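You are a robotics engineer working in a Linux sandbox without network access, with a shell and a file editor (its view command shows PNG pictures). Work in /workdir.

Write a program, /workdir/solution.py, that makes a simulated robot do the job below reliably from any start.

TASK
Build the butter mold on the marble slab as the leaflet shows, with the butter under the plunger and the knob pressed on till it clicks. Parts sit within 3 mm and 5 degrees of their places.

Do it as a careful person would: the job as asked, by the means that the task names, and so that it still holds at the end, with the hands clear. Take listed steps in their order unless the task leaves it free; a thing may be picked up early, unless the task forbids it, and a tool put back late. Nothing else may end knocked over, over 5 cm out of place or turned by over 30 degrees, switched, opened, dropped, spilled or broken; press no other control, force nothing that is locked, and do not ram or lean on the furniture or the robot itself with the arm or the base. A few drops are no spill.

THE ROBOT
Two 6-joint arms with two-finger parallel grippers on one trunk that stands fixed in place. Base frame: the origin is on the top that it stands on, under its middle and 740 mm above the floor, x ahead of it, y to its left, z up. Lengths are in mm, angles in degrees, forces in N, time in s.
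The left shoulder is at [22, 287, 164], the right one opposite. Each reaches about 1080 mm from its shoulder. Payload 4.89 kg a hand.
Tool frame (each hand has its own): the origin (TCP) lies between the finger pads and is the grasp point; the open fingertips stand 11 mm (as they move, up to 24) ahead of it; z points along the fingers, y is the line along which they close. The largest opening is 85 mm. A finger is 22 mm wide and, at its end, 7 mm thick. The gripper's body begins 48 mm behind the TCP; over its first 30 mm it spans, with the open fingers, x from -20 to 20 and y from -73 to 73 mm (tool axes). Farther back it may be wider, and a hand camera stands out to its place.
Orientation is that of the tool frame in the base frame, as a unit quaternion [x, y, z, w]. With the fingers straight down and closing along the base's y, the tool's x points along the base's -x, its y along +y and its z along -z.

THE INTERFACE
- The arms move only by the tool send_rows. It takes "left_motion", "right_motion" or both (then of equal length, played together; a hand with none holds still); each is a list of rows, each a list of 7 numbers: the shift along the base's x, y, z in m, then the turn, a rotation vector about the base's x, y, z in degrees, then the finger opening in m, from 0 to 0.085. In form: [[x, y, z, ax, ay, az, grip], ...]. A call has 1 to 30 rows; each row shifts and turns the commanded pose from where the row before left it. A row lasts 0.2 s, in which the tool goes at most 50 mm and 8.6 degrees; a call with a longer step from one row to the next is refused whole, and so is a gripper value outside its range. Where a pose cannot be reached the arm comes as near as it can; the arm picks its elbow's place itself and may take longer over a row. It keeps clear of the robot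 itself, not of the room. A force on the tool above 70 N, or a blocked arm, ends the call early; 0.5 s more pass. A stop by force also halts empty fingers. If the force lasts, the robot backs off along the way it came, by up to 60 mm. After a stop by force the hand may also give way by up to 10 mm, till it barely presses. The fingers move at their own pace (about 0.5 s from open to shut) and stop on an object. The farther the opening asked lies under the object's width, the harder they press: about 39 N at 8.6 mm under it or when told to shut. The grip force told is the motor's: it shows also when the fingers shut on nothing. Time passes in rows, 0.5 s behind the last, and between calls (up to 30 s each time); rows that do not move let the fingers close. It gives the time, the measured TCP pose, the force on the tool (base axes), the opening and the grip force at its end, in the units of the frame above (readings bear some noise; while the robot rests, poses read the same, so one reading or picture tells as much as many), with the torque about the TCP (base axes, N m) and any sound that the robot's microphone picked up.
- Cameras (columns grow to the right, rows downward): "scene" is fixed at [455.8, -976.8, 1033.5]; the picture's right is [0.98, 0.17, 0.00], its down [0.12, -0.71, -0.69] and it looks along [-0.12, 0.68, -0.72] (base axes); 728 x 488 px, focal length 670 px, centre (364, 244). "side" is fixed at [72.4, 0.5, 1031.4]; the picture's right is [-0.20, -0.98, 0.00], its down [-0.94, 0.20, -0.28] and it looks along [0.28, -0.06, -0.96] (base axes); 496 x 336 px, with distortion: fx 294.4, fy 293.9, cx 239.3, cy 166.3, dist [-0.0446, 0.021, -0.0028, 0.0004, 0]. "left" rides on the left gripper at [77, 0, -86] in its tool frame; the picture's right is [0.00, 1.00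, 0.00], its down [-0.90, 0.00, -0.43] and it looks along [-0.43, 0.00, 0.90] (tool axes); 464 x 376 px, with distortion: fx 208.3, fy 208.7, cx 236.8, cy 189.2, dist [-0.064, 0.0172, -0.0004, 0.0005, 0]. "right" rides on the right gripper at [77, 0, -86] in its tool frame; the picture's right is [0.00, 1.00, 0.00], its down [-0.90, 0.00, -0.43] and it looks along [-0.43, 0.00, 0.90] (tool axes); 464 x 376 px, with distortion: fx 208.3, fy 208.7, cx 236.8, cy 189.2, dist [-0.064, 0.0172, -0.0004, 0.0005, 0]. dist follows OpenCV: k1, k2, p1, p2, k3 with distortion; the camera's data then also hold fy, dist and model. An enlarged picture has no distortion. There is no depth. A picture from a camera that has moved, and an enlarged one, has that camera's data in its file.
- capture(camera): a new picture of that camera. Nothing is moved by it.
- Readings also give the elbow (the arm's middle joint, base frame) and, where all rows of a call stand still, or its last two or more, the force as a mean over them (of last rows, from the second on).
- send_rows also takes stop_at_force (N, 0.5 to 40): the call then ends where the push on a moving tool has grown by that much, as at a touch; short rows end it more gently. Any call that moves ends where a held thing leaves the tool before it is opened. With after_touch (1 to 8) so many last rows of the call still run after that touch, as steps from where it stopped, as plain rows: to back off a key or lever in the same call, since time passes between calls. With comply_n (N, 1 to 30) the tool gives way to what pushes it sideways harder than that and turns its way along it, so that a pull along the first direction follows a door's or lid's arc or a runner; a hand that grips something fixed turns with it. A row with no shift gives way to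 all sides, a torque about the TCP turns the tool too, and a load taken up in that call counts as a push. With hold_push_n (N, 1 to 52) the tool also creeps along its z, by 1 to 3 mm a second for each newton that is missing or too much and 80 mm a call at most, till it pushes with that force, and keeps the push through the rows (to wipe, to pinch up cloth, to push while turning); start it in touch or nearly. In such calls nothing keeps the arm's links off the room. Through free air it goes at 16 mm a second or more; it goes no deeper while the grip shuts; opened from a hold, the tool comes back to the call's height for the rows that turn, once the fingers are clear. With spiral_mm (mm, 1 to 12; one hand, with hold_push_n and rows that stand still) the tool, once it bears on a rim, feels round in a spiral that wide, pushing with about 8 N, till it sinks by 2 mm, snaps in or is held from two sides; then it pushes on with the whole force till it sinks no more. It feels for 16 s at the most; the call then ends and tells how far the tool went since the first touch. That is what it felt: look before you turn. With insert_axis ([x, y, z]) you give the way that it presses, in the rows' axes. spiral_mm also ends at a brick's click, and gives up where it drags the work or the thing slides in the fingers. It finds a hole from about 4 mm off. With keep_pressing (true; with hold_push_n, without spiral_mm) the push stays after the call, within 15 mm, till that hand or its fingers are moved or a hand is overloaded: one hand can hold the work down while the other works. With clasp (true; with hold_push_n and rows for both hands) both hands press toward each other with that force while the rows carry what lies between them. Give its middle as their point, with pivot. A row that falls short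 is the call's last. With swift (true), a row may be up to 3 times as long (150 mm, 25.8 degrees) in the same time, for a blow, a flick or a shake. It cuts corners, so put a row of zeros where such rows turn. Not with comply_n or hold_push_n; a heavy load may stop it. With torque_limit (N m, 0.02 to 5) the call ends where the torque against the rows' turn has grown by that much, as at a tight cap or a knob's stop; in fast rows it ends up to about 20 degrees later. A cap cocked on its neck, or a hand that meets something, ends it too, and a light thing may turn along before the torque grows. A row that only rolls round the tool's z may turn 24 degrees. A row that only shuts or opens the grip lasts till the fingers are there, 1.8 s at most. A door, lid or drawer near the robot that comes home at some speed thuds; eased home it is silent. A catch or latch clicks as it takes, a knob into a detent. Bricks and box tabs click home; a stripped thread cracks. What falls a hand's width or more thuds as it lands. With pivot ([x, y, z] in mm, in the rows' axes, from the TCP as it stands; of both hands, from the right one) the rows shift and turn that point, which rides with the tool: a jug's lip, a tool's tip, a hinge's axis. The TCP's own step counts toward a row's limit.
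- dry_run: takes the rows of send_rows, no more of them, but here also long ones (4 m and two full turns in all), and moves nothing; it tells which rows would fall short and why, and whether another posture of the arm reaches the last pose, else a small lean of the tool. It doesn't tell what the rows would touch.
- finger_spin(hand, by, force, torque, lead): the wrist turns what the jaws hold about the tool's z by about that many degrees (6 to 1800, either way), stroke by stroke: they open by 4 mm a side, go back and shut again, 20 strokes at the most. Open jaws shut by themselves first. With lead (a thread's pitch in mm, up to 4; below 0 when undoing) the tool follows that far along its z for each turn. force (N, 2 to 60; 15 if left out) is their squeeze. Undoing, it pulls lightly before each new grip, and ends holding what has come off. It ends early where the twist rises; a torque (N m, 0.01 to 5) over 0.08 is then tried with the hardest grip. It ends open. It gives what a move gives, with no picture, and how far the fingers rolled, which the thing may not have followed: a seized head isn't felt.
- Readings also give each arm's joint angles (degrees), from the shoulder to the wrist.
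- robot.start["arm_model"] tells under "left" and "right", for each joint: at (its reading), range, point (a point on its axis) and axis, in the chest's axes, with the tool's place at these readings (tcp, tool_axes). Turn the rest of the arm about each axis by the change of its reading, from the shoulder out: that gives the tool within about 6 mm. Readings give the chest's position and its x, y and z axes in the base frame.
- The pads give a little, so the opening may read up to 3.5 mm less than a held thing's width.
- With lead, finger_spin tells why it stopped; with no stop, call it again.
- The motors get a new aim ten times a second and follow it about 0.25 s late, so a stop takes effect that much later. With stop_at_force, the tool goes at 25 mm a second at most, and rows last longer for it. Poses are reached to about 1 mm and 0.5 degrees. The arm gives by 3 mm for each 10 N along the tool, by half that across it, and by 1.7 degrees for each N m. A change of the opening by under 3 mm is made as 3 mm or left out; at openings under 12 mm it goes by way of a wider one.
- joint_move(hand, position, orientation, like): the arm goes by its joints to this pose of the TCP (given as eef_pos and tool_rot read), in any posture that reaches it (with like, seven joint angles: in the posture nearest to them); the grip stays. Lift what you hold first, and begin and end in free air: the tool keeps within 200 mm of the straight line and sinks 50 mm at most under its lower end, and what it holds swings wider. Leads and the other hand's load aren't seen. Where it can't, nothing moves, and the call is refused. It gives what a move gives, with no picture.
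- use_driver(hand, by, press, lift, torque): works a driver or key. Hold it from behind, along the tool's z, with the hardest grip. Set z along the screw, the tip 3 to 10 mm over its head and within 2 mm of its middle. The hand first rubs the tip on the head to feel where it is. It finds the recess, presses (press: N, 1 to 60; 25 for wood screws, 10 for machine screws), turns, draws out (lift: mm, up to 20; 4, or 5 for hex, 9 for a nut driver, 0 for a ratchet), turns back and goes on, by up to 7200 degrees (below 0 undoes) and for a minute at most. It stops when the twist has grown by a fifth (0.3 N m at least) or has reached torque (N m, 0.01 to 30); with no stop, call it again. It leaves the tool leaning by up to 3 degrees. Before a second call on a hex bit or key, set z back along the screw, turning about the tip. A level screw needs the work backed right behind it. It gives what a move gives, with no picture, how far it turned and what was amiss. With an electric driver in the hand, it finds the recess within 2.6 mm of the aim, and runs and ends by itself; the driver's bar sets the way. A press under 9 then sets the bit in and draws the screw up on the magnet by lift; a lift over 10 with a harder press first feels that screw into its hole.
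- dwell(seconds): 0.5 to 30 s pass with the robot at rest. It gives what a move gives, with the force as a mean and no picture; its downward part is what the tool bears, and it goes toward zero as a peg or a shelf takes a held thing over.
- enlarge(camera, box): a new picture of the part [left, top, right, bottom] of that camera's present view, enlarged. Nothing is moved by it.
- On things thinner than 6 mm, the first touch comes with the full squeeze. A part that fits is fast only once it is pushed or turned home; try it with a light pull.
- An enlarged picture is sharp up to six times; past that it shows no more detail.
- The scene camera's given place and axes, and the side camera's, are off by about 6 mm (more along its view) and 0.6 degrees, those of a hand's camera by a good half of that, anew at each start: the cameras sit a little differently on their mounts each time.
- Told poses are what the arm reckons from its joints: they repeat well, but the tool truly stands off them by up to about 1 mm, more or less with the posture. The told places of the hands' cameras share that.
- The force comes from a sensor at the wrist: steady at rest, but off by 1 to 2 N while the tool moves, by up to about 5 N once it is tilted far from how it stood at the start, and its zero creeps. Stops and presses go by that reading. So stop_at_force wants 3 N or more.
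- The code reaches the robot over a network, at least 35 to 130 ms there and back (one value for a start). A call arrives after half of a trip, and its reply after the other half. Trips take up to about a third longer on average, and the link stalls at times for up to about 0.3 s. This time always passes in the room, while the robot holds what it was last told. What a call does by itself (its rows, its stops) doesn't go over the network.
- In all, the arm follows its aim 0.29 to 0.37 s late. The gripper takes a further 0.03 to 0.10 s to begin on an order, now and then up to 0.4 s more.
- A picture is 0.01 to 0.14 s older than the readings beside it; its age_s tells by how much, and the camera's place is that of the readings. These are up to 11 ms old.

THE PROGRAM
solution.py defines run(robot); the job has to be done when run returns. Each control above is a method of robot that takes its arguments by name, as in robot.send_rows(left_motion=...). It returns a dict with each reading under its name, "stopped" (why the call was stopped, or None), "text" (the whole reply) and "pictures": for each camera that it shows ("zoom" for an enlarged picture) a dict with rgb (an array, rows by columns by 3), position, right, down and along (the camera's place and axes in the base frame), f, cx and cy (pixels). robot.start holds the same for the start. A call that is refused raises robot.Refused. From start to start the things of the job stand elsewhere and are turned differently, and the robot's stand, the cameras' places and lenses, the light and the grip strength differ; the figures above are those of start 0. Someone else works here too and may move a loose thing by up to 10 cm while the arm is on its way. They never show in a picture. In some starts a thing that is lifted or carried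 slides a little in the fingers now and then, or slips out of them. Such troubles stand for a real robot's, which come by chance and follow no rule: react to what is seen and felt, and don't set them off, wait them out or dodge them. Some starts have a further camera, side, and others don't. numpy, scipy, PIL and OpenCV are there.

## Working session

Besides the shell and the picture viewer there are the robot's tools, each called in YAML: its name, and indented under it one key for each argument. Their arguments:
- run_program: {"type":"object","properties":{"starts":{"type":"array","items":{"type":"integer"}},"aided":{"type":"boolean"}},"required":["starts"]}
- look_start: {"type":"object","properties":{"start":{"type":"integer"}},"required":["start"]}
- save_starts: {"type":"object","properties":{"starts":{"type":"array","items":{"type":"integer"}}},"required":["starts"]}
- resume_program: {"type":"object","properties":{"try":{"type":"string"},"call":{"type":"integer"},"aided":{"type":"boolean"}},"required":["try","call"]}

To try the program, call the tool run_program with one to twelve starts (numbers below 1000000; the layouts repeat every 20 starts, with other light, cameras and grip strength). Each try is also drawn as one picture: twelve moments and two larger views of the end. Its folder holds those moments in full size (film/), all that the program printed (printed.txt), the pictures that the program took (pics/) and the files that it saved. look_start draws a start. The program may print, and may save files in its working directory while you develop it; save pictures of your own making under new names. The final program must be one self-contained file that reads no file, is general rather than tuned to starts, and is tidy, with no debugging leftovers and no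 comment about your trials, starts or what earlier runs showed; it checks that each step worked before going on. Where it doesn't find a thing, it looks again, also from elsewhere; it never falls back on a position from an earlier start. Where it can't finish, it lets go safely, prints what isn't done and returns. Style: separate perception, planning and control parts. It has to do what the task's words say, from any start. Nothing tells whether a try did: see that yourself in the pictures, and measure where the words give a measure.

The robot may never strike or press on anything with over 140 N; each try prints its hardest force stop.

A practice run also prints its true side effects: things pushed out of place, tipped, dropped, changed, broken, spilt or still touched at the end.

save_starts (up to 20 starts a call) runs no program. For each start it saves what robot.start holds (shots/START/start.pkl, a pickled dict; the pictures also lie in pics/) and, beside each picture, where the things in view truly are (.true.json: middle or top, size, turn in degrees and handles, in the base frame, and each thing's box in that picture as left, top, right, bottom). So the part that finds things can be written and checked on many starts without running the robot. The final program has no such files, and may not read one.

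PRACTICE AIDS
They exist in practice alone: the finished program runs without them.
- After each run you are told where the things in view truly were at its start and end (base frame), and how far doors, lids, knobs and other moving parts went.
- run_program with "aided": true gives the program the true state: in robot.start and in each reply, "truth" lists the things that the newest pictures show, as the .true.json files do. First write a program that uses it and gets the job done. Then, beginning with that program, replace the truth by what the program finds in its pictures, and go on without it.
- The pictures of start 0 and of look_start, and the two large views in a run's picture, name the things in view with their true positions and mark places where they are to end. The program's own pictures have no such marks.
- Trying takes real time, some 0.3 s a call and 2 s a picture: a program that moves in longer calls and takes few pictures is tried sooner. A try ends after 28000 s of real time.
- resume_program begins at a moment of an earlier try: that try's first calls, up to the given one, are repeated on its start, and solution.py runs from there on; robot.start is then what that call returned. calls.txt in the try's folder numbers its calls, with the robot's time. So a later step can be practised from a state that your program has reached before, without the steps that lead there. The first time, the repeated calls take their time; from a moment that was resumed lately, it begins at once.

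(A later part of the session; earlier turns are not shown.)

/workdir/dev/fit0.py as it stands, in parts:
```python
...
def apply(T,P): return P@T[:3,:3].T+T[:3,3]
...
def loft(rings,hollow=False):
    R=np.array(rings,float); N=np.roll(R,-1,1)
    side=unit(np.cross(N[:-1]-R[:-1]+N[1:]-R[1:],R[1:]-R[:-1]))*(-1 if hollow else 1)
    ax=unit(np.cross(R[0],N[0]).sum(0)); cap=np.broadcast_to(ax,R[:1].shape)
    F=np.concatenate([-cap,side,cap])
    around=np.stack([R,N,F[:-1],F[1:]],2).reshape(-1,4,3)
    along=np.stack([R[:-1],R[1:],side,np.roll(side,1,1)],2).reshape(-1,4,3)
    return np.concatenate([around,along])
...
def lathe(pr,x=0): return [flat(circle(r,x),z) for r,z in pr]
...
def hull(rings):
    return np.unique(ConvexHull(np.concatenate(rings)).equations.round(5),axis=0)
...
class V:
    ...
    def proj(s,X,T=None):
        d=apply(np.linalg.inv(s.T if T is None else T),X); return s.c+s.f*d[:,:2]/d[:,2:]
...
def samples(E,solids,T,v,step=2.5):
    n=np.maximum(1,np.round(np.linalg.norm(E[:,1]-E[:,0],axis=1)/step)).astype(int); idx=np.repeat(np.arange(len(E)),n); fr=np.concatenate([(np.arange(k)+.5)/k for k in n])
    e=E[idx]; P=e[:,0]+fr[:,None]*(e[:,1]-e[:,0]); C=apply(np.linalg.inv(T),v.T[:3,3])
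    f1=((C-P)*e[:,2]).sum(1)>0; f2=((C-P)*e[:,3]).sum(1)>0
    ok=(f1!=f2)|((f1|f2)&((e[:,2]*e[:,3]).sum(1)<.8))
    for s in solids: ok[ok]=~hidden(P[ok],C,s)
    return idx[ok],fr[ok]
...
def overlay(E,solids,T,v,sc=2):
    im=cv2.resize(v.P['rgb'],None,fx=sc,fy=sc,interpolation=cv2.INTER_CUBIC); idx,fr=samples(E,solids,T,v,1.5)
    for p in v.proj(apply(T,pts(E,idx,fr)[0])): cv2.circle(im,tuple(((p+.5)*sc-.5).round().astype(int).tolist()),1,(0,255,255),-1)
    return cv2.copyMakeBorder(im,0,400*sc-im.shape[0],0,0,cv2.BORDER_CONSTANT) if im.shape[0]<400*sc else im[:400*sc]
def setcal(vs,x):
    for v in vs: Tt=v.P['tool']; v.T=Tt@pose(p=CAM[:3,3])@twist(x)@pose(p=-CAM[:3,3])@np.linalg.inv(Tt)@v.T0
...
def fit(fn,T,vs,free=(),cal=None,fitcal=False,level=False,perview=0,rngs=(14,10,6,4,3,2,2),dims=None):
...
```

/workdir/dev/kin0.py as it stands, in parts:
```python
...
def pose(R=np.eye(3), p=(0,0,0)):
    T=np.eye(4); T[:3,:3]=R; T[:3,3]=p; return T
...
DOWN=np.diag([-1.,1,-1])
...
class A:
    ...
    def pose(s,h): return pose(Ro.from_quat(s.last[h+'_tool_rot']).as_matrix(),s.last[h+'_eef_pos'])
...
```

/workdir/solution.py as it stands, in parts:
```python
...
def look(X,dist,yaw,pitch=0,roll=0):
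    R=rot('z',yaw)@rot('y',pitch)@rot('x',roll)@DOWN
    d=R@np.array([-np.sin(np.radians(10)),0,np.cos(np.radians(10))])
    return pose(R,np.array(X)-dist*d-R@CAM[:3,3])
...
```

View /tmp/m.png

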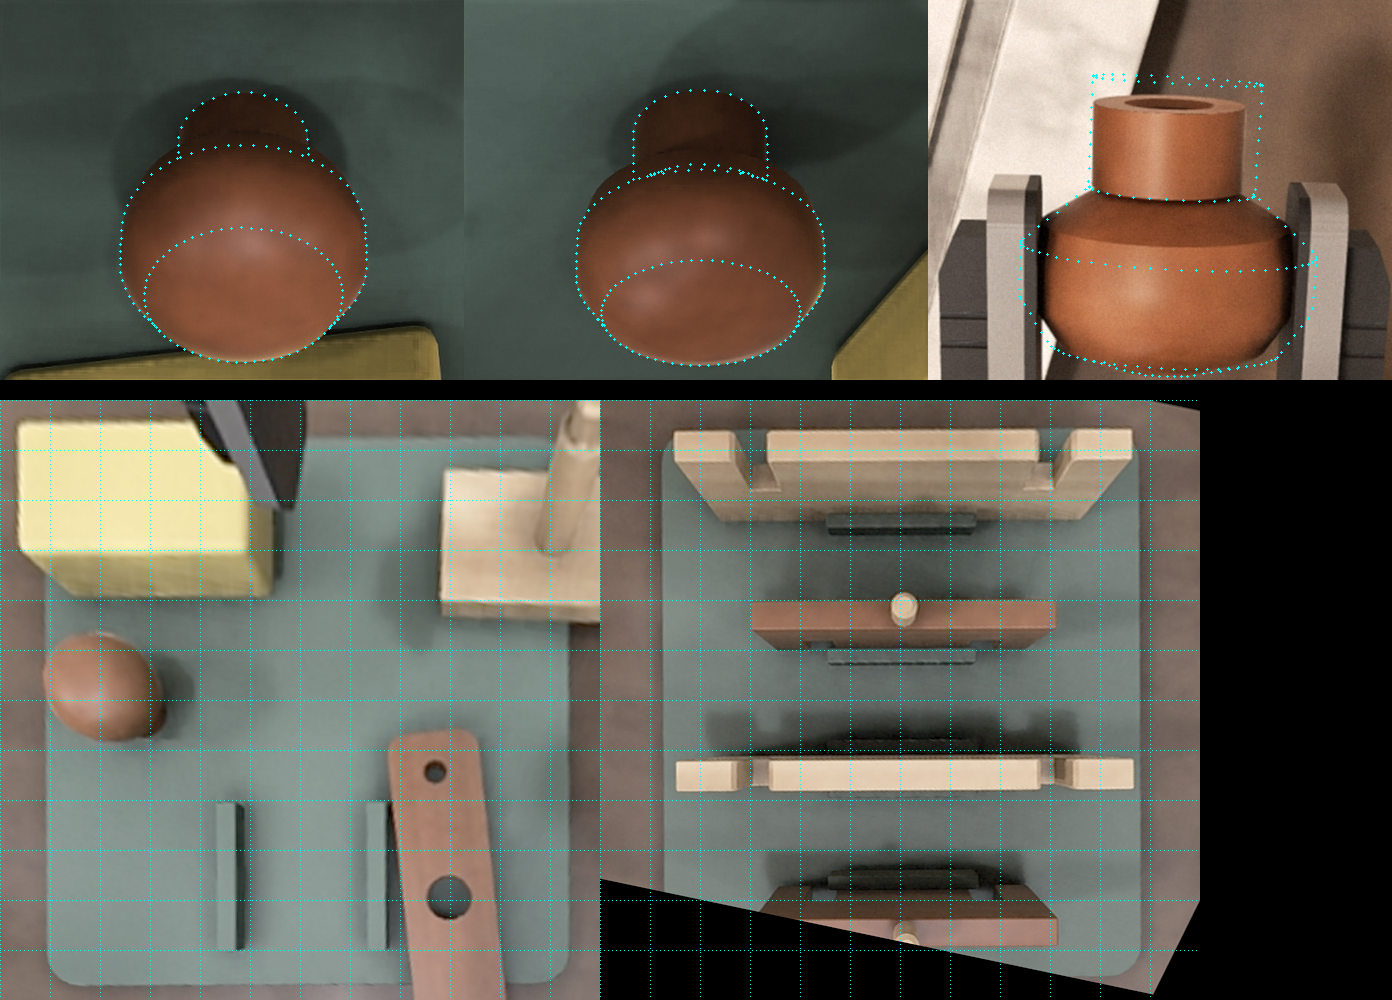

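```bash
cd /workdir/dev; export OMP_NUM_THREADS=1; cat > dims3.py <<'E'
from fit0 import *
D=pickle.load(open('../runs/006_start7/D.pkl','rb')); v=V(D['prof']); print(v.f/260)
im=D['prof']['rgb'].astype(float); m=(im[...,0]>1.55*im[...,2])&(im[...,0]>1.25*im[...,1])
for r in range(95,380,12):
    x=np.nonzero(m[r])[0]; x=x[(x>105)&(x<370)]
    if len(x): print(r,x.min(),x.max(),end=' | ')
def knob2(nr=10.55,h1=13.,r2=17.5,h2=18.,h3=24.,r4=17.,h4=30.,r5=11.,h5=34.5,r6=5.):
    b=lathe([(nr,h1),(r2,h2),(19,h3),(r4,h4),(r5,h5),(r6,36)]); n=lathe([(nr,0),(nr,h1)])
    return np.concatenate([loft(b),loft(n)]),[hull(b),hull(n)]
cal=pickle.load(open('cal9.pkl','rb'))
D=pickle.load(open('../runs/005_start9/D.pkl','rb')); vs=[V(D[k]) for k in D if k.startswith('knob')]; setcal(vs,cal['right'])
# space carving in the (r,z) plane
r,z=np.meshgrid(np.arange(0,22,.05),np.arange(40,-2,-.05)); out=[]
for v in vs[1:]:
    im=cv2.GaussianBlur(v.P['rgb'].astype(np.float32),(0,0),.7); m=((im[...,0]-im[...,1])/(im[...,0]+im[...,1]+10)>.1).astype(np.float32); acc=np.ones(r.shape)
    for t in np.radians(np.arange(0,360,5)):
        u=v.proj(np.c_[298.67+r.ravel()*np.cos(t),-104.1+r.ravel()*np.sin(t),8+z.ravel()]).astype(np.float32).reshape(*r.shape,2); acc=np.minimum(acc,cv2.remap(m,u[...,0],u[...,1],cv2.INTER_LINEAR))
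    out.append(acc)
a=np.mean(out,0); a=np.dstack([a*255]*3).astype(np.uint8); a[::40,::3]=(0,200,255); a[::3,::40]=(0,200,255)
b=cv2.resize(pickle.load(open('../runs/006_start7/D.pkl','rb'))['prof']['rgb'][80:380,90:390],(840,840))
Image.fromarray(np.hstack([a[:840],b[::-1]])).save('/tmp/m.png')
E
python3 dims3.py
```

```text
6.9411538461538465
95 203 369 | 107 166 369 | 119 166 369 | 131 165 369 | 143 165 369 | 155 165 369 | 167 165 369 | 179 165 369 | 191 109 358 | 203 109 358 | 215 108 355 | 227 109 361 | 239 109 367 | 251 109 368 | 263 109 367 | 275 109 367 | 287 109 367 | 299 109 365 | 311 109 364 | 323 108 363 | 335 109 349 | 347 108 349 | 359 109 348 | 371 109 348 | 
```

View /tmp/m.png

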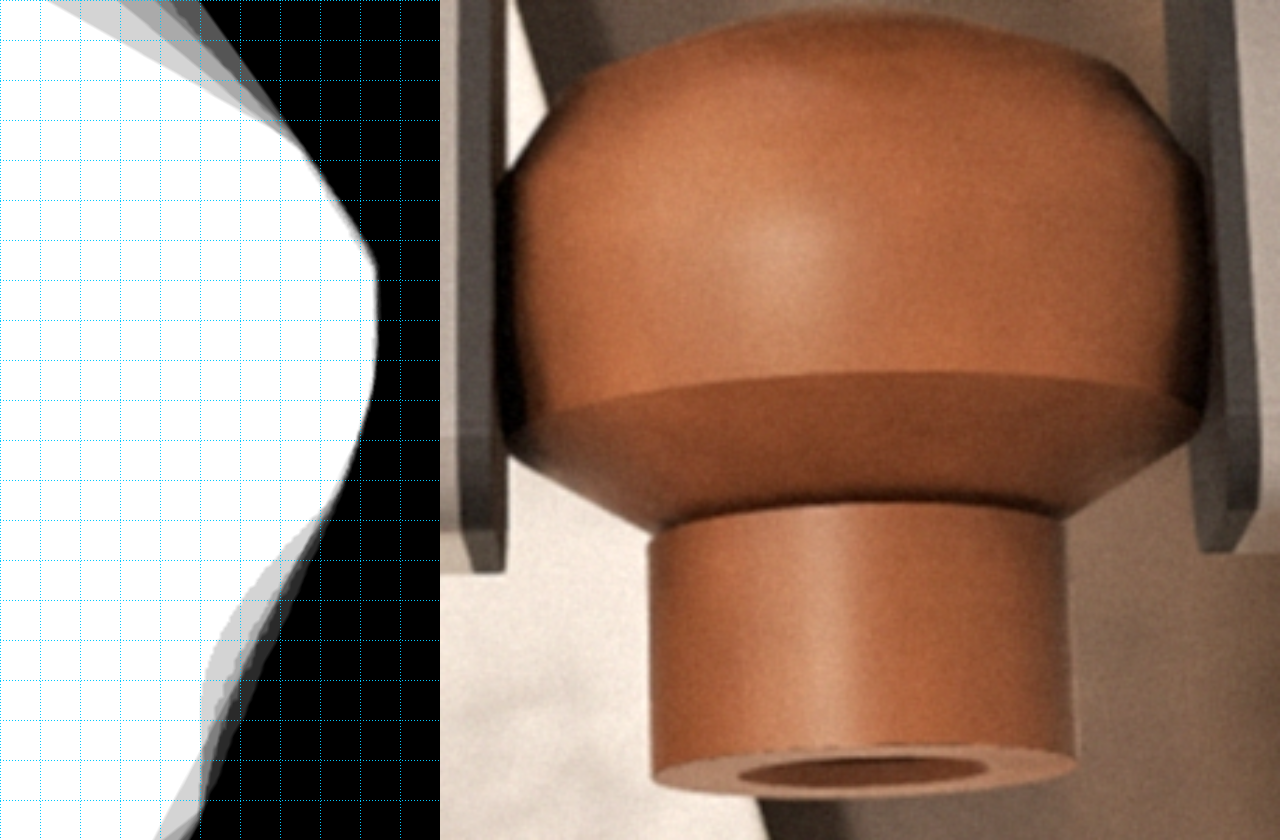

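```bash
cd /workdir/dev; export OMP_NUM_THREADS=1; cat > dims3.py <<'E'
from fit0 import *
cal=pickle.load(open('cal9.pkl','rb'))
def knob2(nr=10.5,h1=12.,r2=17.5,h2=16.,r3=19.,h3=22.,r4=18.7,h4=27.,r5=14.,h5=33.3,r6=5.):
    b=lathe([(nr,h1),(r2,h2),(r3,h3),(r4,h4),(r5,h5),(r6,36)]); n=lathe([(nr,0),(nr,h1)]); e=loft(b); 
    keep=np.ones(len(e),bool); 
    smooth=(e[:,0,2]>20)&(abs(e[:,0,2]-e[:,1,2])<.01)
    return np.concatenate([e,loft(n)]),[hull(b),hull(n)]
import fit0
src=open('fit0.py').read().replace('.sum(1)<.8))','.sum(1)<.74))'); exec(src)
D=pickle.load(open('../runs/005_start9/D.pkl','rb')); vs=[V(D[k]) for k in D if k.startswith('knob')]
T,c,d=fit(knob2,pose(p=[298.7,-104.1,8]),vs,cal=cal['right'],level=True,free='nr r2 h2 r3 r4 h4 r5 h5'.split(),perview=8,rngs=(5,4,4,4,3,2,2))
ims=[overlay(*knob2(**d),T,vs[i],1) for i in (3,6)]
D=pickle.load(open('../runs/006_start7/D.pkl','rb')); v=V(D['prof'])
T=pose(Ro.from_quat([-0.492, 0.513, 0.495, 0.5]).as_matrix(),[329.5, -17.5, 221.7])@pose(DOWN,[0,0,34.2])
# centre by hand, then refine
u=v.proj(apply(T,np.array([[0,0,0.]])))[0]; e=(np.array([241,104.])-u)*250/v.f; T[:3,3]+=v.T[:3,0]*e[0]+v.T[:3,1]*e[1]
T,c,d2=fit(knob2,T,[v],dims=dict(d),rngs=(8,6,6,4,3,2),free='nr h1 r2 h2 r5 h5 r6'.split())
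ims.append(overlay(*knob2(**d),T,v,1))
Image.fromarray(np.hstack(ims)).save('/tmp/m.png')
E
python3 dims3.py
```

```text
knob2 p [ 298.66 -104.05    8.  ] ypr [-1.44  0.    0.  ] cal [ 5.58  0.93 -3.44  0.33  0.02  0.37] med 0.15 {'nr': 10.56, 'h1': 12.0, 'r2': 17.58, 'h2': 15.98, 'r3': 19.23, 'h3': 22.0, 'r4': 19.11, 'h4': 27.09, 'r5': 15.06, 'h5': 33.11, 'r6': 5.0}
[[-0.28, 0.23, -0.59], [0.01, 0.03, 0.04], [0.12, -0.04, 0.02], [0.34, 0.48, 0.14], [-0.04, 0.58, 0.0], [-0.19, -0.03, -0.02], [0.27, 0.0, 0.03]]
knob2 p [330.73  12.29 217.58] ypr [171.88 -83.32 -83.41] cal [0. 0. 0. 0. 0. 0.] med 0.14 {'nr': 10.42, 'h1': 11.88, 'r2': 17.54, 'h2': 16.09, 'r3': 19.23, 'h3': 22.0, 'r4': 19.11, 'h4': 27.09, 'r5': 14.96, 'h5': 33.18, 'r6': 7.73}
```

View /tmp/m.png

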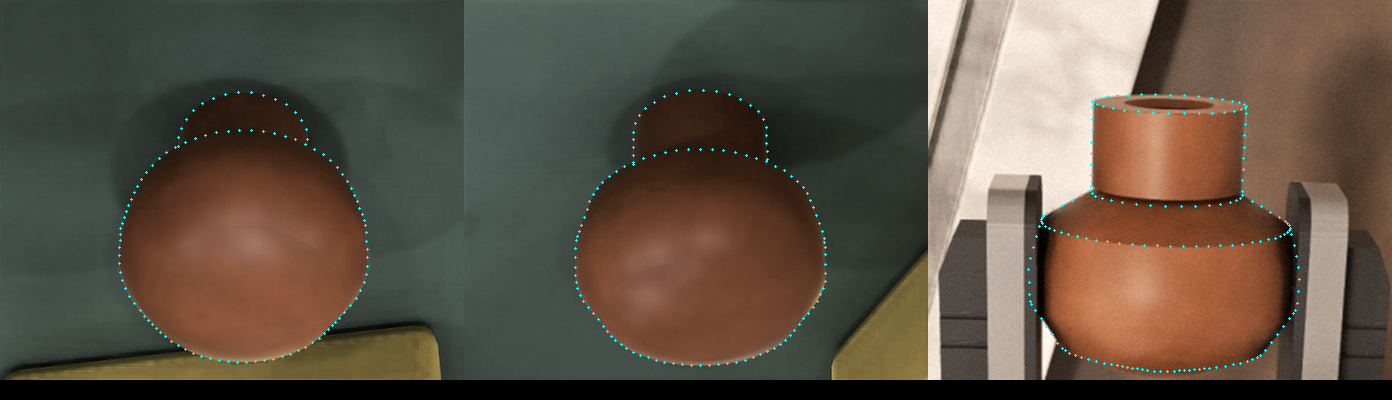

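```bash
mkdir -p /workdir/src; cd /workdir/src; cat > 00_head.py <<'E'
"""Builds the butter mold on the marble slab, in the order of the leaflet.

Parts of this file:
  geometry    rigid poses
  models      the shapes of the parts, the fixtures and the gripper, and the leaflet's steps
  perception  finds things in the hand cameras' pictures by colour, then fits their edges
  planning    arm kinematics, collision checks, routes, viewpoints, grasps and handovers
  control     moves, grips and pictures
  job         picks, places and checks each part, and recovers where something went wrong

Lengths are in mm, angles in degrees, forces in N. A pose is a 4 x 4 matrix.
"""
import functools
import itertools
from dataclasses import dataclass, field

import cv2
import numpy as np
from scipy.spatial import ConvexHull
from scipy.spatial.transform import Rotation


class Trouble(Exception):
    """A step did not go as planned; it may be tried again after a fresh look."""


# ======================================================================================
# Geometry
# ======================================================================================

def pose(rotation=np.eye(3), position=(0, 0, 0)):
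    matrix = np.eye(4)
    matrix[:3, :3], matrix[:3, 3] = rotation, position
    return matrix


def shift(x, y, z):
    return pose(position=(x, y, z))


def turn(axis, degrees):
    return pose(Rotation.from_euler(axis, degrees, degrees=True).as_matrix())


def twist(six):
    """The pose of a shift and a rotation vector."""
    return pose(Rotation.from_rotvec(six[3:], degrees=True).as_matrix(), six[:3])


def untwist(matrix):
    return np.r_[matrix[:3, 3], Rotation.from_matrix(matrix[:3, :3]).as_rotvec(degrees=True)]


def inverse(matrix):
    return pose(matrix[:3, :3].T, -matrix[:3, :3].T @ matrix[:3, 3])


def apply(matrix, points):
    return np.asarray(points, float) @ matrix[:3, :3].T + matrix[:3, 3]


def length(vectors):
    return np.linalg.norm(vectors, axis=-1)


def unit(vectors):
    return vectors / np.maximum(length(vectors), 1e-9)[..., None]


def angle(a, b):
    return np.degrees(np.arccos(np.clip((unit(a) * unit(b)).sum(-1), -1, 1)))


def heading(matrix):
    return np.degrees(np.arctan2(matrix[1, 0], matrix[0, 0]))


def raised(matrix, height):
    return shift(0, 0, height) @ matrix


def line(start, end, step=8.0):
    """Poses from start to end; a degree of turn counts as three millimetres."""
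    change = untwist(inverse(start) @ end)
    count = int(np.ceil(max(length(change[:3]), 3 * length(change[3:]), 1e-3) / step))
    return np.array([start @ twist(change * part) for part in np.linspace(0, 1, count + 1)])


UP = np.array([0.0, 0.0, 1.0])
DOWN = turn("y", 180)


E
cat > 10_models.py <<'E'
# ======================================================================================
# Models
# ======================================================================================

class Solid:
    """A convex piece of a shape."""

    def __init__(self, rings, colour=None):
        points = np.concatenate(rings)
        hull = ConvexHull(points)
        self.corners = points[hull.vertices]
        self.faces = points[hull.simplices]
        self.planes = np.unique(hull.equations.round(3), axis=0)
        self.low, self.high = points.min(0), points.max(0)
        self.colour = colour

    def distance(self, points, horizon):
        """A lower bound of each point's distance, below zero inside."""
        result = length(points - points.clip(self.low, self.high))
        near = result < horizon
        by_planes = (points[near] @ self.planes[:, :3].T + self.planes[:, 3]).max(1)
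        result[near] = np.where(result[near] > 0, np.maximum(result[near], by_planes), by_planes)
        return result

    def hides(self, points, eye, swell):
        """Which points have this solid, grown by swell, between them and the eye."""
        middle, rays = (self.low + self.high) / 2, eye - points
        near = length(np.cross(middle - points, unit(rays))) < length(self.high - middle) + 2
        height = points[near] @ self.planes[:, :3].T + self.planes[:, 3] - swell
        slope = rays[near] @ self.planes[:, :3].T
        crossing = -height / np.where(np.abs(slope) < 1e-9, 1e-9, slope)
        entering = slope <= -1e-9
        near[near] = (np.where(entering, crossing, 0).max(1).clip(min=0)
                      < np.where(entering, 1, crossing).min(1).clip(max=1))
        return near


@dataclass(eq=False)
class Grip:
    """A way to hold a part: the tool's pose in the part's frame."""
    tool: np.ndarray
    width: float
    cost: float


class Shape:
    """A rigid body: convex solids that hide and collide, and the edges that pictures show."""

    def __init__(self, solids, edges=None, symmetries=(np.eye(4),), rests=(np.eye(4),), grips=()):
        self.solids, self.symmetries, self.rests, self.grips = solids, symmetries, rests, grips
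        self.colour = solids[0].colour
        self.corners = np.concatenate([solid.corners for solid in solids])
        self.centre = (self.corners.min(0) + self.corners.max(0)) / 2
        self.radius = length(self.corners - self.centre).max()
        if edges is not None:
            counts = np.maximum(1, (length(edges[:, 1] - edges[:, 0]) / 2.5).round()).astype(int)
            parts = np.concatenate([(np.arange(n) + 0.5) / n for n in counts])[:, None]
            start, end, self.left, self.right = np.repeat(edges, counts, 0).transpose(1, 0, 2)
            self.marks, self.tangents = start + parts * (end - start), unit(end - start)
            self.sharp = angle(self.left, self.right) > 42

    @functools.cached_property
    def skin(self):
        """Points all over the surface, for collision checks."""
        points = []
        for a, b, c in np.concatenate([solid.faces for solid in self.solids]):
            n = int(max(length(b - a), length(c - a), length(c - b)) / 5) + 1
            i, j = np.array([(i, j) for i in range(n + 1) for j in range(n + 1 - i)]).T / n
            points.append(a + np.outer(i, b - a) + np.outer(j, c - a))
        points = np.concatenate([self.corners] + points)
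        return points[np.unique(np.floor(points / 7), axis=0, return_index=True)[1]]


@dataclass(eq=False)
class Thing:
    name: str
    shape: Shape
    pose: np.ndarray

    @property
    def centre(self):
        return apply(self.pose, self.shape.centre)

    @property
    def corners(self):
        return apply(self.pose, self.shape.corners)

    def distance(self, points, horizon):
        """A lower bound of each point's distance; it is tight up to the horizon."""
        result = length(points - self.centre) - self.shape.radius
        near = result < horizon
        if near.any():
            local = apply(inverse(self.pose), points[near])
            result[near] = np.min([s.distance(local, horizon) for s in self.shape.solids], axis=0)
        return result

    def hides(self, points, eye, swell):
        hidden = length(np.cross(self.centre - points, unit(eye - points))) < self.shape.radius + 2
        if hidden.any():
            into = inverse(self.pose)
            local, eye = apply(into, points[hidden]), apply(into, eye)
            hidden[hidden] = np.any([s.hides(local, eye, swell) for s in self.shape.solids], axis=0)
        return hidden

    def deviation(self, wanted):
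        """How far the middle is from the wanted pose (mm) and how far it is turned (degrees)."""
        distance = length(self.centre - apply(wanted, self.shape.centre))
        if self.shape is KNOB:
            return distance, angle(self.pose[:3, 2], wanted[:3, 2])
        return distance, min(length(untwist(inverse(wanted @ same) @ self.pose)[3:])
                             for same in self.shape.symmetries)


def rectangle(size_x, size_y, radius=0.0, at=(0, 0)):
    corners = np.array([[1, 1], [-1, 1], [-1, -1], [1, -1]]) * (
        np.array([size_x, size_y]) / 2 - radius) + at
    if not radius:
        return corners
    arcs = np.radians(np.linspace(0, 90, 5) + 90 * np.arange(4)[:, None])
    return (corners[:, None] + radius * np.dstack([np.cos(arcs), np.sin(arcs)])).reshape(-1, 2)


def prism(outline, *heights):
    return [np.c_[outline, np.full(len(outline), z)] for z in heights]


def lathe(profile, x=0.0):
    arc = np.radians(np.arange(0, 360, 12))
    return [np.c_[x + r * np.cos(arc), r * np.sin(arc), np.full(len(arc), z)] for r, z in profile]


def block(xs, ys, zs):
    return [np.array(list(itertools.product(xs, ys, zs)), float)]


def plank(half_outline):
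    """A board 10 mm thick, standing in the xz plane, from the right half of its outline."""
    x, z = np.array(half_outline + [(-x, z) for x, z in half_outline[::-1]], float).T
    return [np.c_[x, np.full(len(x), y), z] for y in (5, -5)]


def edges_of(rings, hollow=False):
    """Edges of the surface through the rings: start, end and the normals of both faces."""
    rings = np.array(rings)
    onward = np.roll(rings, -1, 1)
    across = onward - rings
    walls = unit(np.cross(across[:-1] + across[1:], rings[1:] - rings[:-1])) * (-1 if hollow else 1)
    cap = np.broadcast_to(unit(np.cross(rings[0], onward[0]).sum(0)), rings[:1].shape)
    faces = np.concatenate([-cap, walls, cap])
    around = np.stack([rings, onward, faces[:-1], faces[1:]], 2)
    along = np.stack([rings[:-1], rings[1:], walls, np.roll(walls, 1, 1)], 2)
    return np.concatenate([around, along]).reshape(-1, 4, 3)


def fingertip_reach(opening):
    """How far the fingertips stand ahead of the TCP; the fingers swing on links of 57 mm."""
    return np.sqrt(57.1 ** 2 - (opening / 2 - 4.9) ** 2) - 32.4


def grips(width, point, depth, leans, frame=np.eye(4), cost=0.0):
    """Grips that close along the frame's y, come from its +z and end depth beyond the point."""
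    return [Grip(shift(*point) @ frame @ turn("y", lean) @ DOWN @ turn("z", flip)
                 @ shift(0, 0, depth - fingertip_reach(width)), width, cost + abs(lean) / 10)
            for lean in leans for flip in (0, 180)]


def spread(limit, step):
    return np.arange(-limit, limit + 1, step)


def half_turns(axes, centre=(0, 0, 0)):
    """The identity and the half turns about the given axes through the centre."""
    there = shift(*centre)
    return [np.eye(4)] + [there @ turn(axis, 180) @ inverse(there) for axis in axes]


def mirrored(some_grips, symmetries):
    return [Grip(same @ grip.tool, grip.width, grip.cost)
            for same in symmetries for grip in some_grips]


def board_grips(half_length, height, offsets):
    """By the faces from above; a fallen board also by its ends or across its height."""
    found = []
    for x in offsets:
        found += grips(10, (x, 0, height - 16), 16, spread(50, 10), cost=abs(x) / 8)
    spare = grips(10, (half_length - 12, 0, height / 2), 10, spread(60, 20), turn("y", 90), 8)
    for x in (0, half_length - 12):
        spare += grips(10, (x, 0, 12), 10, spread(60, 20), turn("y", 180), 8)
    for x in (0, half_length - 9, -half_length + 9, half_length / 2.5, -half_length / 2.5):
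        spare += grips(height, (x, 0, height / 2), 3, spread(45, 15), turn("x", 90), 8)
    return found + mirrored(spare, half_turns("z"))


def make_long_board():
    outline = plank([(75, 0), (75, 60), (55.5, 60), (55.5, 34), (44.5, 34), (44.5, 60)])
    pieces = [((-75, 75), (0, 34)), ((-44.5, 44.5), (0, 60)), ((55.5, 75), (0, 60)),
              ((-75, -55.5), (0, 60))]
    return Shape([Solid(block(xs, (-5, 5), zs), "light") for xs, zs in pieces], edges_of(outline),
                 half_turns("z"), [np.eye(4), turn("x", 90)], board_grips(75, 60, (0, -20, 20)))


def make_short_board():
    outline = plank([(26.5, 0), (26.5, 26), (37.5, 26), (37.5, 0), (52, 0), (52, 52)])
    pieces = [((-52, 52), (26, 52)), ((-26.5, 26.5), (0, 52)), ((37.5, 52), (0, 52)),
              ((-52, -37.5), (0, 52))]
    peg = lathe([(4, 52), (4, 67), (3, 68)])
    solids = [Solid(block(xs, (-5, 5), zs), "dark") for xs, zs in pieces] + [Solid(peg, "light")]
    return Shape(solids, np.r_[edges_of(outline), edges_of(peg)], half_turns("z"),
                 [np.eye(4), turn("x", 90)], board_grips(52, 52, (0, -8, 8)))


def make_butter():
    rounding = [(4 - 4 * np.sin(a), 4 - 4 * np.cos(a)) for a in np.radians([15, 45, 75, 90])]
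    levels = rounding + [(inset, 30 - z) for inset, z in rounding[::-1]]
    rings = [prism(rectangle(84 - 2 * inset, 48 - 2 * inset, 4 - inset), z)[0]
             for inset, z in levels]
    symmetries = half_turns("xyz", (0, 0, 15))
    ways = grips(48, (0, 0, 24), 7, (0,))
    for x in (-15, 0, 15):
        ways += grips(48, (x, 0, 24), 7, spread(30, 15), cost=1 + abs(x) / 10)
    ways += grips(48, (32, 0, 15), 8, spread(45, 15), turn("y", 90), 8)
    for x in (-28, 0, 28):
        ways += grips(30, (x, 14, 15), 8, spread(45, 15), turn("x", -90), 8)
    return Shape([Solid(rings, "butter")], edges_of(rings), symmetries,
                 [np.eye(4), turn("x", 90), turn("y", 90)], mirrored(ways, symmetries))


def make_plunger():
    pieces = [prism(rectangle(88, 52), 0, 11), lathe([(8, 11), (8, 55.5), (6.5, 57)]),
              lathe([(5, 57), (5, 65.5), (3.5, 67)])]
    ways = []
    for yaw in (0, 90, 45, 135):
        ways += grips(16, (0, 0, 42), 14, spread(105, 15), turn("z", yaw), 1.0 * (yaw % 90 > 0))
    for x in (-32, 0, 32):
        ways += grips(52, (x, 0, 5), 4, spread(45, 15), turn("y", 180), 10)
    for x in (-32, 32):
        ways += grips(52, (x, 0, 6), 4, spread(45, 15), cost=10)
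        ways += grips(11, (x, 0, 5.5), 8, spread(45, 15), turn("y", 90 * np.sign(x))
                      @ turn("z", 90), 10)
    return Shape([Solid(rings, "light") for rings in pieces],
                 np.concatenate([edges_of(rings) for rings in pieces]), half_turns("z"),
                 [np.eye(4), turn("x", 108), turn("y", 125)], ways)


def make_yoke():
    body = prism(rectangle(132, 36, 8), 0, 12)
    holes = [lathe([(r, 0), (r, 12)], x) for r, x in ((8.9, 0), (4.65, -50), (4.65, 50))]
    symmetries = half_turns("xyz", (0, 0, 6))
    ways = []
    for x in (0, 12, 25, 38, 50):
        ways += grips(36, (x, 0, 6), 4, (0,), cost=x / 12)
        for lean in (-55, -45, -35, -25, -12, 12, 25, 35, 45, 55):
            corner = 9 * np.sin(np.radians(abs(lean)))
            ways += grips(36, (x, 0, 6), (4.5 - corner) / np.cos(np.radians(lean)), (lean,),
                          cost=1 + x / 12)
        ways += grips(12, (x, 8, 6), 8, spread(45, 15), turn("x", -90), 10)
    ways += grips(36, (54, 0, 6), 10, spread(20, 20), turn("y", 90), 10)
    return Shape([Solid(body, "dark")],
                 np.concatenate([edges_of(body)] + [edges_of(hole, True) for hole in holes]),
                 symmetries, [np.eye(4), turn("x", 90)], mirrored(ways, symmetries))


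def make_knob():
    head = lathe([(10.5, 12), (17.5, 16), (19, 22), (19, 27), (15, 33), (7, 36)])
    neck = lathe([(10.5, 0), (10.5, 12)])
    socket = edges_of(lathe([(6.4, 0), (5.2, 1.2)]), True)[:30]
    symmetries = [turn("z", yaw) for yaw in range(0, 360, 15)]
    ways = grips(38, (0, 0, 24), 10, np.arange(-165, 181, 15))
    return Shape([Solid(head, "dark"), Solid(neck, "dark")],
                 np.r_[edges_of(head), edges_of(neck), socket], symmetries,
                 [np.eye(4), turn("x", 75), turn("x", 180)], mirrored(ways, symmetries[:12]))


def make_slab():
    body = prism(rectangle(190, 140), 0, 28)
    grooves = [edges_of(prism(rectangle(151.6, 11.2, at=(0, y)), 20, 28), True) for y in (-32, 32)]
    return Shape([Solid(body, "white")], np.concatenate([edges_of(body)] + grooves),
                 half_turns("z"))


def make_green_board(width, ribs, rib_top):
    pieces = [prism(rectangle(width, 230, 12), 0, 8)] + [prism(rib, 8, rib_top) for rib in ribs]
    return Shape([Solid(rings, "green") for rings in pieces],
                 np.concatenate([edges_of(rings) for rings in pieces]))


@functools.lru_cache(maxsize=None)
def gripper(opening, with_housing=True):
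    """The gripper in the tool frame; without its housing, what its own camera sees of it."""
    half, tip = opening / 2, fingertip_reach(opening)
    knuckle_y, knuckle_z = 64 + opening / 9, -66 - opening / 5
    pieces = [block((-20, 20), (-26, 26), (-48,)) + block((-22, 22), (-43, 43), (-78, -100))]
    for side in (1, -1):
        pieces.append(block((-11, 11), (side * half, side * (half + 7.5)), (tip - 38, tip)))
        pieces.append(block((-9, 9), (side * (half + 2), side * (half + 14)), (tip - 42, tip - 6)))
        pieces.append(block((-14, 14), (side * (half + 2), side * (half + 22)), (tip - 39,))
                      + block((-19.5, 19.5), (side * (half + 1), side * (half + 16)), (tip - 47,))
                      + block((-19.5, 19.5), (side * 7, side * 20), (-88,))
                      + block((-14, 14), (side * knuckle_y,), (knuckle_z - 6, knuckle_z + 6)))
    if with_housing:
        pieces += [[ring[::3] for ring in lathe([(40, -150), (40, -97)])],
                   block((-58, -36), (-16, 16), (-122, -84)),
                   block((64, 103), (-16, 16), (-118, -79)),
                   block((36, 70), (-9, 9), (-124, -98))]
    return Shape([Solid(rings) for rings in pieces])


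LONG, SHORT, BUTTER = make_long_board(), make_short_board(), make_butter()
PLUNGER, YOKE, KNOB, SLAB = make_plunger(), make_yoke(), make_knob(), make_slab()
TRAY = make_green_board(220, [rectangle(8, 60, at=(x, -70)) for x in (-30, 30)], 18)
RACK = make_green_board(200, [rectangle(60, 6, at=(0, y + side)) for y in (-81, -27, 27, 81)
                              for side in (-8.8, 8.8)], 20)
# The leaflet's frame lies in the middle of its front foot, with x toward the wall.
LEAFLET = Shape([Solid(block((-3, 196), (-215, 215), (0,))
                       + block((180, 196), (-215, 215), (268,)))])
CAMERA_POST = Shape([Solid(block((-120, 75), (-60, 60), (0, 150))),
                     Solid(block((-400, 25), (-30, 30), (150,))
                           + block((-400, -100), (-30, 30), (900,)))])
CAMERA = pose(Rotation.from_matrix(np.array([[0, 1, 0], [-0.902, 0, -0.431],
                                             [-0.431, 0, 0.902]]).T).as_matrix(), (77, 0, -86))


@dataclass(frozen=True, eq=False)
class Step:
    """A part, its place in the slab's frame, and how far above that place it first engages."""
    name: str
    shape: Shape
    place: np.ndarray
    entry: float


STEPS = (
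    Step("first long board", LONG, shift(0, 32, 20), 8),
    Step("second long board", LONG, shift(0, -32, 20), 8),
    Step("first short board", SHORT, shift(50, 0, 28) @ turn("z", 90), 52),
    Step("second short board", SHORT, shift(-50, 0, 28) @ turn("z", 90), 52),
    Step("butter", BUTTER, shift(0, 0, 28), 52),
    Step("plunger", PLUNGER, shift(0, 0, 58), 22),
    Step("yoke", YOKE, shift(0, 0, 80), 45),
    Step("knob", KNOB, shift(0, 0, 115), 10),
)


E
cat > 30_planning.py <<'E'
# ======================================================================================
# Planning
# ======================================================================================

HANDS = ("right", "left")
OTHER = {"right": "left", "left": "right"}
# The left arm is the mirror image of the right one.
MIRROR = {"right": np.array([1.0, 1.0, 1.0]), "left": np.array([1.0, -1.0, 1.0])}
SHOULDER = np.array([60.0, -420.0, 164.0])
UPPER_ARM, FOREARM, WRIST_SIDE, WRIST_AHEAD, HAND_LENGTH = 425, 392, 134, 100, 242
# Joint ranges, less a reserve and less the postures in which the wrist or the elbow is singular.
JOINT_RANGE = np.array([[-100, 120], [-85, 105], [15, 161], [-60, 267], [22, 158], [-170, 170]])
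LINK_RADII = np.array([75, 60, 60, 50, 55, 38, 40, 40, 40])
SELF_MARGIN = 37
TRAVEL_MARGIN = 14
HOME = {"right": shift(300, -250, 350) @ DOWN, "left": shift(300, 330, 350) @ DOWN}


def joints_for(hand, tools):
    """Inverse kinematics in the arm's usual posture; NaN where a pose is out of reach."""
    x, _, z, tcp = (np.reshape(tools, (-1, 4, 4))[:, :3] * MIRROR[hand][:, None]).transpose(2, 0, 1)
    wrist = tcp - HAND_LENGTH * z - SHOULDER
    with np.errstate(invalid="ignore"):
        pan = np.arctan2(wrist[:, 1], wrist[:, 0]) - np.arcsin(WRIST_SIDE / length(wrist[:, :2]))
        out = np.c_[np.cos(pan), np.sin(pan), 0 * pan]
        side = np.cross(UP, out)
        ahead = unit(np.cross(z, side))
        far, high = ((wrist - WRIST_AHEAD * ahead) * out).sum(1), (wrist - WRIST_AHEAD * ahead) @ UP
        elbow = np.arccos((far ** 2 + high ** 2 - UPPER_ARM ** 2 - FOREARM ** 2)
                          / (2 * UPPER_ARM * FOREARM))
    lift = np.arctan2(far, high) - np.arctan2(FOREARM * np.sin(elbow),
                                              UPPER_ARM + FOREARM * np.cos(elbow))
    pitch = lift + elbow + np.arctan2(ahead @ UP, (ahead * out).sum(1))
    swing = np.radians(angle(z, side))
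    roll = np.arctan2((np.cross(-ahead, x) * z).sum(1), -(ahead * x).sum(1))
    return np.degrees(np.c_[pan, lift, elbow, pitch, swing, roll])


def arm_at(hand, joints):
    """Forward kinematics: the tool poses, and both ends of each link's capsule."""
    pan, lift, elbow, pitch, swing, roll = np.radians(np.reshape(joints, (-1, 6))).T[..., None]
    out = np.c_[np.cos(pan), np.sin(pan), 0 * pan]
    side = np.cross(UP, out)
    upper, fore, ahead = (np.sin(a) * out + np.cos(a) * UP
                          for a in (lift, lift + elbow, lift + elbow - pitch + np.pi / 2))
    z = np.cos(swing) * side - np.sin(swing) * np.cross(ahead, side)
    x = -np.cos(roll) * ahead - np.sin(roll) * np.cross(z, ahead)
    shoulder = SHOULDER + 0 * out
    bend = shoulder + UPPER_ARM * upper + 7 * side
    end = bend + FOREARM * fore
    wrist = end + (WRIST_SIDE - 7) * side + WRIST_AHEAD * ahead
    links = np.array([
        (shoulder - 160 * UP, shoulder - 100 * UP), (shoulder - 100 * UP, shoulder + 20 * UP),
        (shoulder + 38 * side, shoulder + 158 * side),
        (shoulder + 138 * side, shoulder + 138 * side + 400 * upper),
        (bend + 10 * side, bend + 140 * side), (bend, end), (end - 20 * side, end + 120 * side),
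        (wrist - 110 * ahead, wrist + 10 * ahead), (wrist - 20 * z, wrist + 100 * z)])
    x, z, tcp = (vector * MIRROR[hand] for vector in (x, z, wrist + HAND_LENGTH * z))
    tools = np.tile(np.eye(4), (len(x), 1, 1))
    tools[:, :3] = np.stack([x, np.cross(z, x), z, tcp], 2)
    return tools, links.transpose(2, 0, 1, 3) * MIRROR[hand]


def in_range(joints):
    return np.all((joints > JOINT_RANGE[:, 0]) & (joints < JOINT_RANGE[:, 1]), axis=-1)


def carried(tools, points):
    """The points of the tool frame at each of the tool poses."""
    return points @ tools[:, :3, :3].transpose(0, 2, 1) + tools[:, None, :3, 3]


def link_balls(links, which):
    """Balls that fill the chosen links: their centres and radii."""
    parts = np.linspace(0, 1, 9)[:, None]
    centres = links[:, which, None, 0] * (1 - parts) + links[:, which, None, 1] * parts
    return centres.reshape(len(links), -1, 3), np.repeat(LINK_RADII[which], len(parts))


def hand_balls(tools, opening):
    half, tip = opening / 2, fingertip_reach(opening)
    balls = np.array([(0, 0, -120, 42), (0, 0, -90, 42), (82, 0, -99, 20), (55, 0, -108, 16),
                      (0, 0, -55, 24), (-47, 0, -103, 16)]
                     + [ball for s in (1, -1) for ball in (
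                         (0, s * (40 + half / 4), -58, 23), (0, s * (half + 10), tip - 38, 17),
                         (0, s * (half + 6), tip - 11, 12))])
    return carried(tools, balls[:, :3]), balls[:, 3]


def joined(*groups):
    return np.concatenate([g[0] for g in groups], 1), np.concatenate([g[1] for g in groups])


def gap_to_links(balls, links, which):
    """For each posture, the least gap between the balls and the chosen links."""
    start = links[:, None, which, 0]
    axis = links[:, None, which, 1] - start
    offset = balls[0][:, :, None] - start
    along = ((offset * axis).sum(-1) / (axis * axis).sum(-1)).clip(0, 1)
    gaps = length(offset - along[..., None] * axis) - balls[1][:, None] - LINK_RADII[which]
    return gaps.min((1, 2))


def reachable(hand, tools, opening):
    """Which tool poses the arm can take without coming near itself."""
    joints = joints_for(hand, tools)
    good = in_range(joints)
    if good.any():
        tools, links = arm_at(hand, joints[good])
        fist = hand_balls(tools, opening)
        good[good] = np.minimum.reduce([
            gap_to_links(joined(link_balls(links, [6, 7, 8]), fist), links, [0, 1, 2, 3]),
            gap_to_links(link_balls(links, [5]), links, [0, 1, 2]),
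            gap_to_links(fist, links, [5])]) > SELF_MARGIN
    return good


@dataclass
class Stance:
    """A hand's pose and opening, and the thing it holds with that thing's pose in the tool."""
    hand: str
    tool: np.ndarray
    opening: float
    load: Thing = None
    hold: np.ndarray = field(default_factory=lambda: np.eye(4))

    def fingers(self, with_housing=True):
        return Thing("gripper", gripper(round(self.opening), with_housing), self.tool)

    def links(self):
        return arm_at(self.hand, joints_for(self.hand, self.tool))[1]


class Space:
    """The free space of one arm among the things and beside the other arm."""

    def __init__(self, scene, stance, other, ignore=()):
        self.stance, self.other, self.wall = stance, other, scene.wall
        self.things = [thing for thing in scene.things if thing is not stance.load
                       and thing is not other.load and thing not in ignore]
        self.things.append(other.fingers())
        if other.load is not None and other.load not in ignore:
            self.things.append(Thing("load", other.load.shape, other.tool @ other.hold))
        self.other_links = other.links()
        self.other_fist = hand_balls(other.tool[None], other.opening)

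    def room(self, points, horizon):
        """How far the points are from the table, the wall and the things."""
        distances = [thing.distance(points, horizon) for thing in self.things]
        return np.min(distances + [points[:, 2], self.wall - points[:, 0]], axis=0)

    def fits(self, tools, margin=TRAVEL_MARGIN, with_load=True):
        """Whether the arm can take all these poses, the hand keeping the margin."""
        hand, opening, load = self.stance.hand, self.stance.opening, self.stance.load
        tools = np.reshape(tools, (-1, 4, 4))
        joints = joints_for(hand, tools)
        if not reachable(hand, tools, opening).all() or np.any(abs(np.diff(joints, axis=0)) > 30):
            return False
        links = arm_at(hand, joints)[1]
        arm, everything = link_balls(links, np.arange(2, 9)), np.arange(9)
        if min(gap_to_links(joined(arm, hand_balls(tools, opening)), self.other_links,
                            everything).min(),
               gap_to_links(self.other_fist, links, everything).min()) < SELF_MARGIN:
            return False
        if np.any(self.room(arm[0].reshape(-1, 3), 80) < np.tile(arm[1], len(tools)) + 18):
            return False
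        skin = gripper(round(opening)).skin
        if load is not None and with_load:
            outside = apply(self.stance.hold, load.shape.skin)
            balls = carried(tools, outside[::5]), np.zeros(len(outside[::5]))
            if min(gap_to_links(balls, links, np.arange(7)).min(),
                   gap_to_links(balls, self.other_links, everything).min()) < 15:
                return False
            skin = np.r_[skin, outside]
        return all(self.room(carried(some, skin).reshape(-1, 3), margin + 1).min() >= margin
                   for some in np.array_split(tools, len(tools) // 8 + 1))

    def leg(self, start, end):
        """A free way between two poses: straight if it can be, else along the joints."""
        hand = self.stance.hand
        first, last = joints_for(hand, [start, end])
        count = int(max(abs(last - first).max() / 2.5, length(end[:3, 3] - start[:3, 3]) / 15)) + 2
        parts = np.linspace(0, 1, count)[:, None]
        by_joints = arm_at(hand, first + (last - first) * parts)[0]
        straight = by_joints.copy()
        straight[:, :3, 3] = start[:3, 3] + (end[:3, 3] - start[:3, 3]) * parts
        for way in (straight, by_joints):
            if self.fits(way[1:], TRAVEL_MARGIN - 4):
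                return way
        return None

    def route(self, goal, start=None):
        """A list of legs to the goal, or None."""
        hand = self.stance.hand
        start = self.stance.tool if start is None else start
        if not self.fits(goal, TRAVEL_MARGIN - 4):
            return None
        detours = [[]]
        for rise in (40, 90, 150):
            top = max(start[2, 3], goal[2, 3]) + rise - 40
            over = [raised(end, max(top - end[2, 3], rise / 2)) for end in (start, goal)]
            detours += [over[:1], over[1:], over]
        chance = np.random.default_rng(0)
        middle = joints_for(hand, [start, goal]).mean(0)
        nearby = arm_at(hand, middle + chance.normal(size=(60, 6)) * [18, 15, 18, 20, 15, 10])[0]
        detours += [[HOME[hand]], [raised(start, 60), HOME[hand]]] + [[via] for via in nearby]
        detours += [[raised(start, 60), via, raised(goal, 60)] for via in nearby]
        for vias in detours:
            if not all(self.fits(via) for via in vias):
                continue
            stops = [start, *vias, goal]
            legs = list(itertools.takewhile(lambda way: way is not None,
                                            map(self.leg, stops, stops[1:])))
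            if len(legs) == len(stops) - 1:
                return legs
        return None

    def way_out(self, tool, direction, least, margin=1.0):
        """The pose at which a straight way along the direction has come into the open, or None."""
        for distance in range(least, least + 120, 15):
            end = shift(*(distance * direction)) @ tool
            if self.fits(end):
                return end if self.fits(line(tool, end), margin, with_load=False) else None
        return None

    def sees(self, tool, points):
        """The share of the points that nothing hides from the camera at this tool pose."""
        eye = (tool @ CAMERA)[:3, 3]
        hidden = np.any([thing.hides(points, eye, -0.5) for thing in self.things], axis=0)
        rays = points[:, None] + (eye - points)[:, None] * np.linspace(0, 1, 12)[:, None]
        own_links = arm_at(self.stance.hand, joints_for(self.stance.hand, tool))[1]
        for links, which in ((own_links, np.arange(6)), (self.other_links, np.arange(9))):
            hidden |= gap_to_links((rays, np.zeros(12)), links, which) < 0
        return 1 - hidden.mean()


def bearing(azimuth, slant):
    """The direction that leans by slant from straight up toward the azimuth."""
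    return (turn("z", azimuth) @ turn("y", slant))[:3, 2]


def viewpoints(target, direction, distance):
    """Tool poses whose camera looks at the target from that direction, past the fingers."""
    toward = Rotation.align_vectors([direction], [UP])[0].as_matrix()
    aim = pose(toward, target + distance * direction)
    return np.array([aim @ turn("z", roll) @ DOWN @ turn("y", dip) @ shift(*-CAMERA[:3, 3])
                     for dip in (8, 0) for roll in range(0, 360, 30)])


def plan_view(space, target, options, watch=None):
    """A route to the best viewpoint among options of (cost, direction, distance), or None.

    The points to watch should be in plain sight, and a short way for the joints is preferred.
    """
    stance = space.stance
    watch = target[None] if watch is None else watch
    tools = np.concatenate([viewpoints(target, *option[1:]) for option in options])
    costs = np.repeat([option[0] for option in options], len(tools) // len(options))
    travel = abs(joints_for(stance.hand, tools) - joints_for(stance.hand, stance.tool))
    costs = costs + travel @ [1, 1, 1, 1, 1, 0.5] / 150 + angle(tools[:, :3, 2], -UP) / 60
    usable = np.flatnonzero(in_range(joints_for(stance.hand, tools)))
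    usable = usable[reachable(stance.hand, tools[usable], stance.opening)]
    ranked = []
    for index in usable[np.argsort(costs[usable])][:400]:
        if len(ranked) >= 4 and costs[index] > sorted(ranked)[0][0]:
            break
        if space.fits(tools[index]):
            ranked.append((costs[index] + 8 * (1 - space.sees(tools[index], watch)), index))
    for _, index in sorted(ranked)[:6]:
        legs = space.route(tools[index])
        if legs:
            return legs
    return None


E
cat > 40_control.py <<'E'
# ======================================================================================
# Control
# ======================================================================================

WIDE_OPEN = 85.0


class Arms:
    """Sends rows to the robot and keeps its latest readings."""

    def __init__(self, robot):
        self.robot = robot
        self.reading = dict(robot.start)
        self.asked = {hand: min(self.gap(hand), WIDE_OPEN) for hand in HANDS}
        self.sounds = []

    def tool(self, hand):
        return pose(Rotation.from_quat(self.reading[f"{hand}_tool_rot"]).as_matrix(),
                    self.reading[f"{hand}_eef_pos"])

    def gap(self, hand):
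        return float(np.clip(self.reading[f"{hand}_finger_gap"], 0, WIDE_OPEN))

    def force(self, hand):
        return np.array(self.reading[f"{hand}_contact_force"])

    def send(self, hand, steps, **options):
        """Runs steps of a shift and a turn in base axes; tells whether a stop ended them."""
        rows = [[*map(float, np.r_[step[:3] / 1000, step[3:]]), self.asked[hand] / 1000]
                for step in steps]
        for first in range(0, len(rows), 30):
            reply = self.robot.send_rows(**{f"{hand}_motion": rows[first:first + 30]}, **options)
            self.reading.update(reply)
            self.text = reply["text"]
            self.sounds += [text for text in reply["text"].splitlines() if "click" in text]
            if reply["stopped"]:
                return True
        return False

    @staticmethod
    def steps_between(tools):
        turns = Rotation.from_matrix(tools[1:, :3, :3] @ tools[:-1, :3, :3].transpose(0, 2, 1))
        return np.c_[np.diff(tools[:, :3, 3], axis=0), turns.as_rotvec(degrees=True)]

    def travel(self, hand, legs, pace=40.0):
        """Follows the legs at the pace (mm a row), pausing so as not to cut their corners."""
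        steps = []
        for leg in legs:
            fine = self.steps_between(leg)
            effort = np.maximum(length(fine[:, :3]) / pace, length(fine[:, 3:]) / min(8, pace / 4))
            every = max(1, int(1 / max(effort.max(), 1e-6)))
            stops = leg[np.unique(np.r_[np.arange(0, len(leg), every), len(leg) - 1])]
            steps += [*self.steps_between(stops), np.zeros(6)]
        stopped = self.send(hand, steps + [np.zeros(6)])
        miss = untwist(inverse(legs[-1][-1]) @ self.tool(hand))
        if stopped or length(miss[:3]) > 5 or length(miss[3:]) > 3:
            raise Trouble(f"the {hand} hand did not get where it was sent")

    def glide(self, hand, goal, pace=15.0):
        self.travel(hand, [line(self.tool(hand), goal, pace / 2)], pace)

    def feel(self, hand, goal, force, pace):
        """Goes straight to the goal unless it meets the force; tells whether it did meet it."""
        steps = self.steps_between(line(self.tool(hand), goal, pace))
        return self.send(hand, steps, stop_at_force=force)

    def settle(self, hand, goal, tolerance=0.25, tries=6):
        """Nudges the tool until its reading is at the goal; small steps stick in the joints."""
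        for attempt in range(tries):
            step = self.steps_between(np.array([self.tool(hand), goal]))[0]
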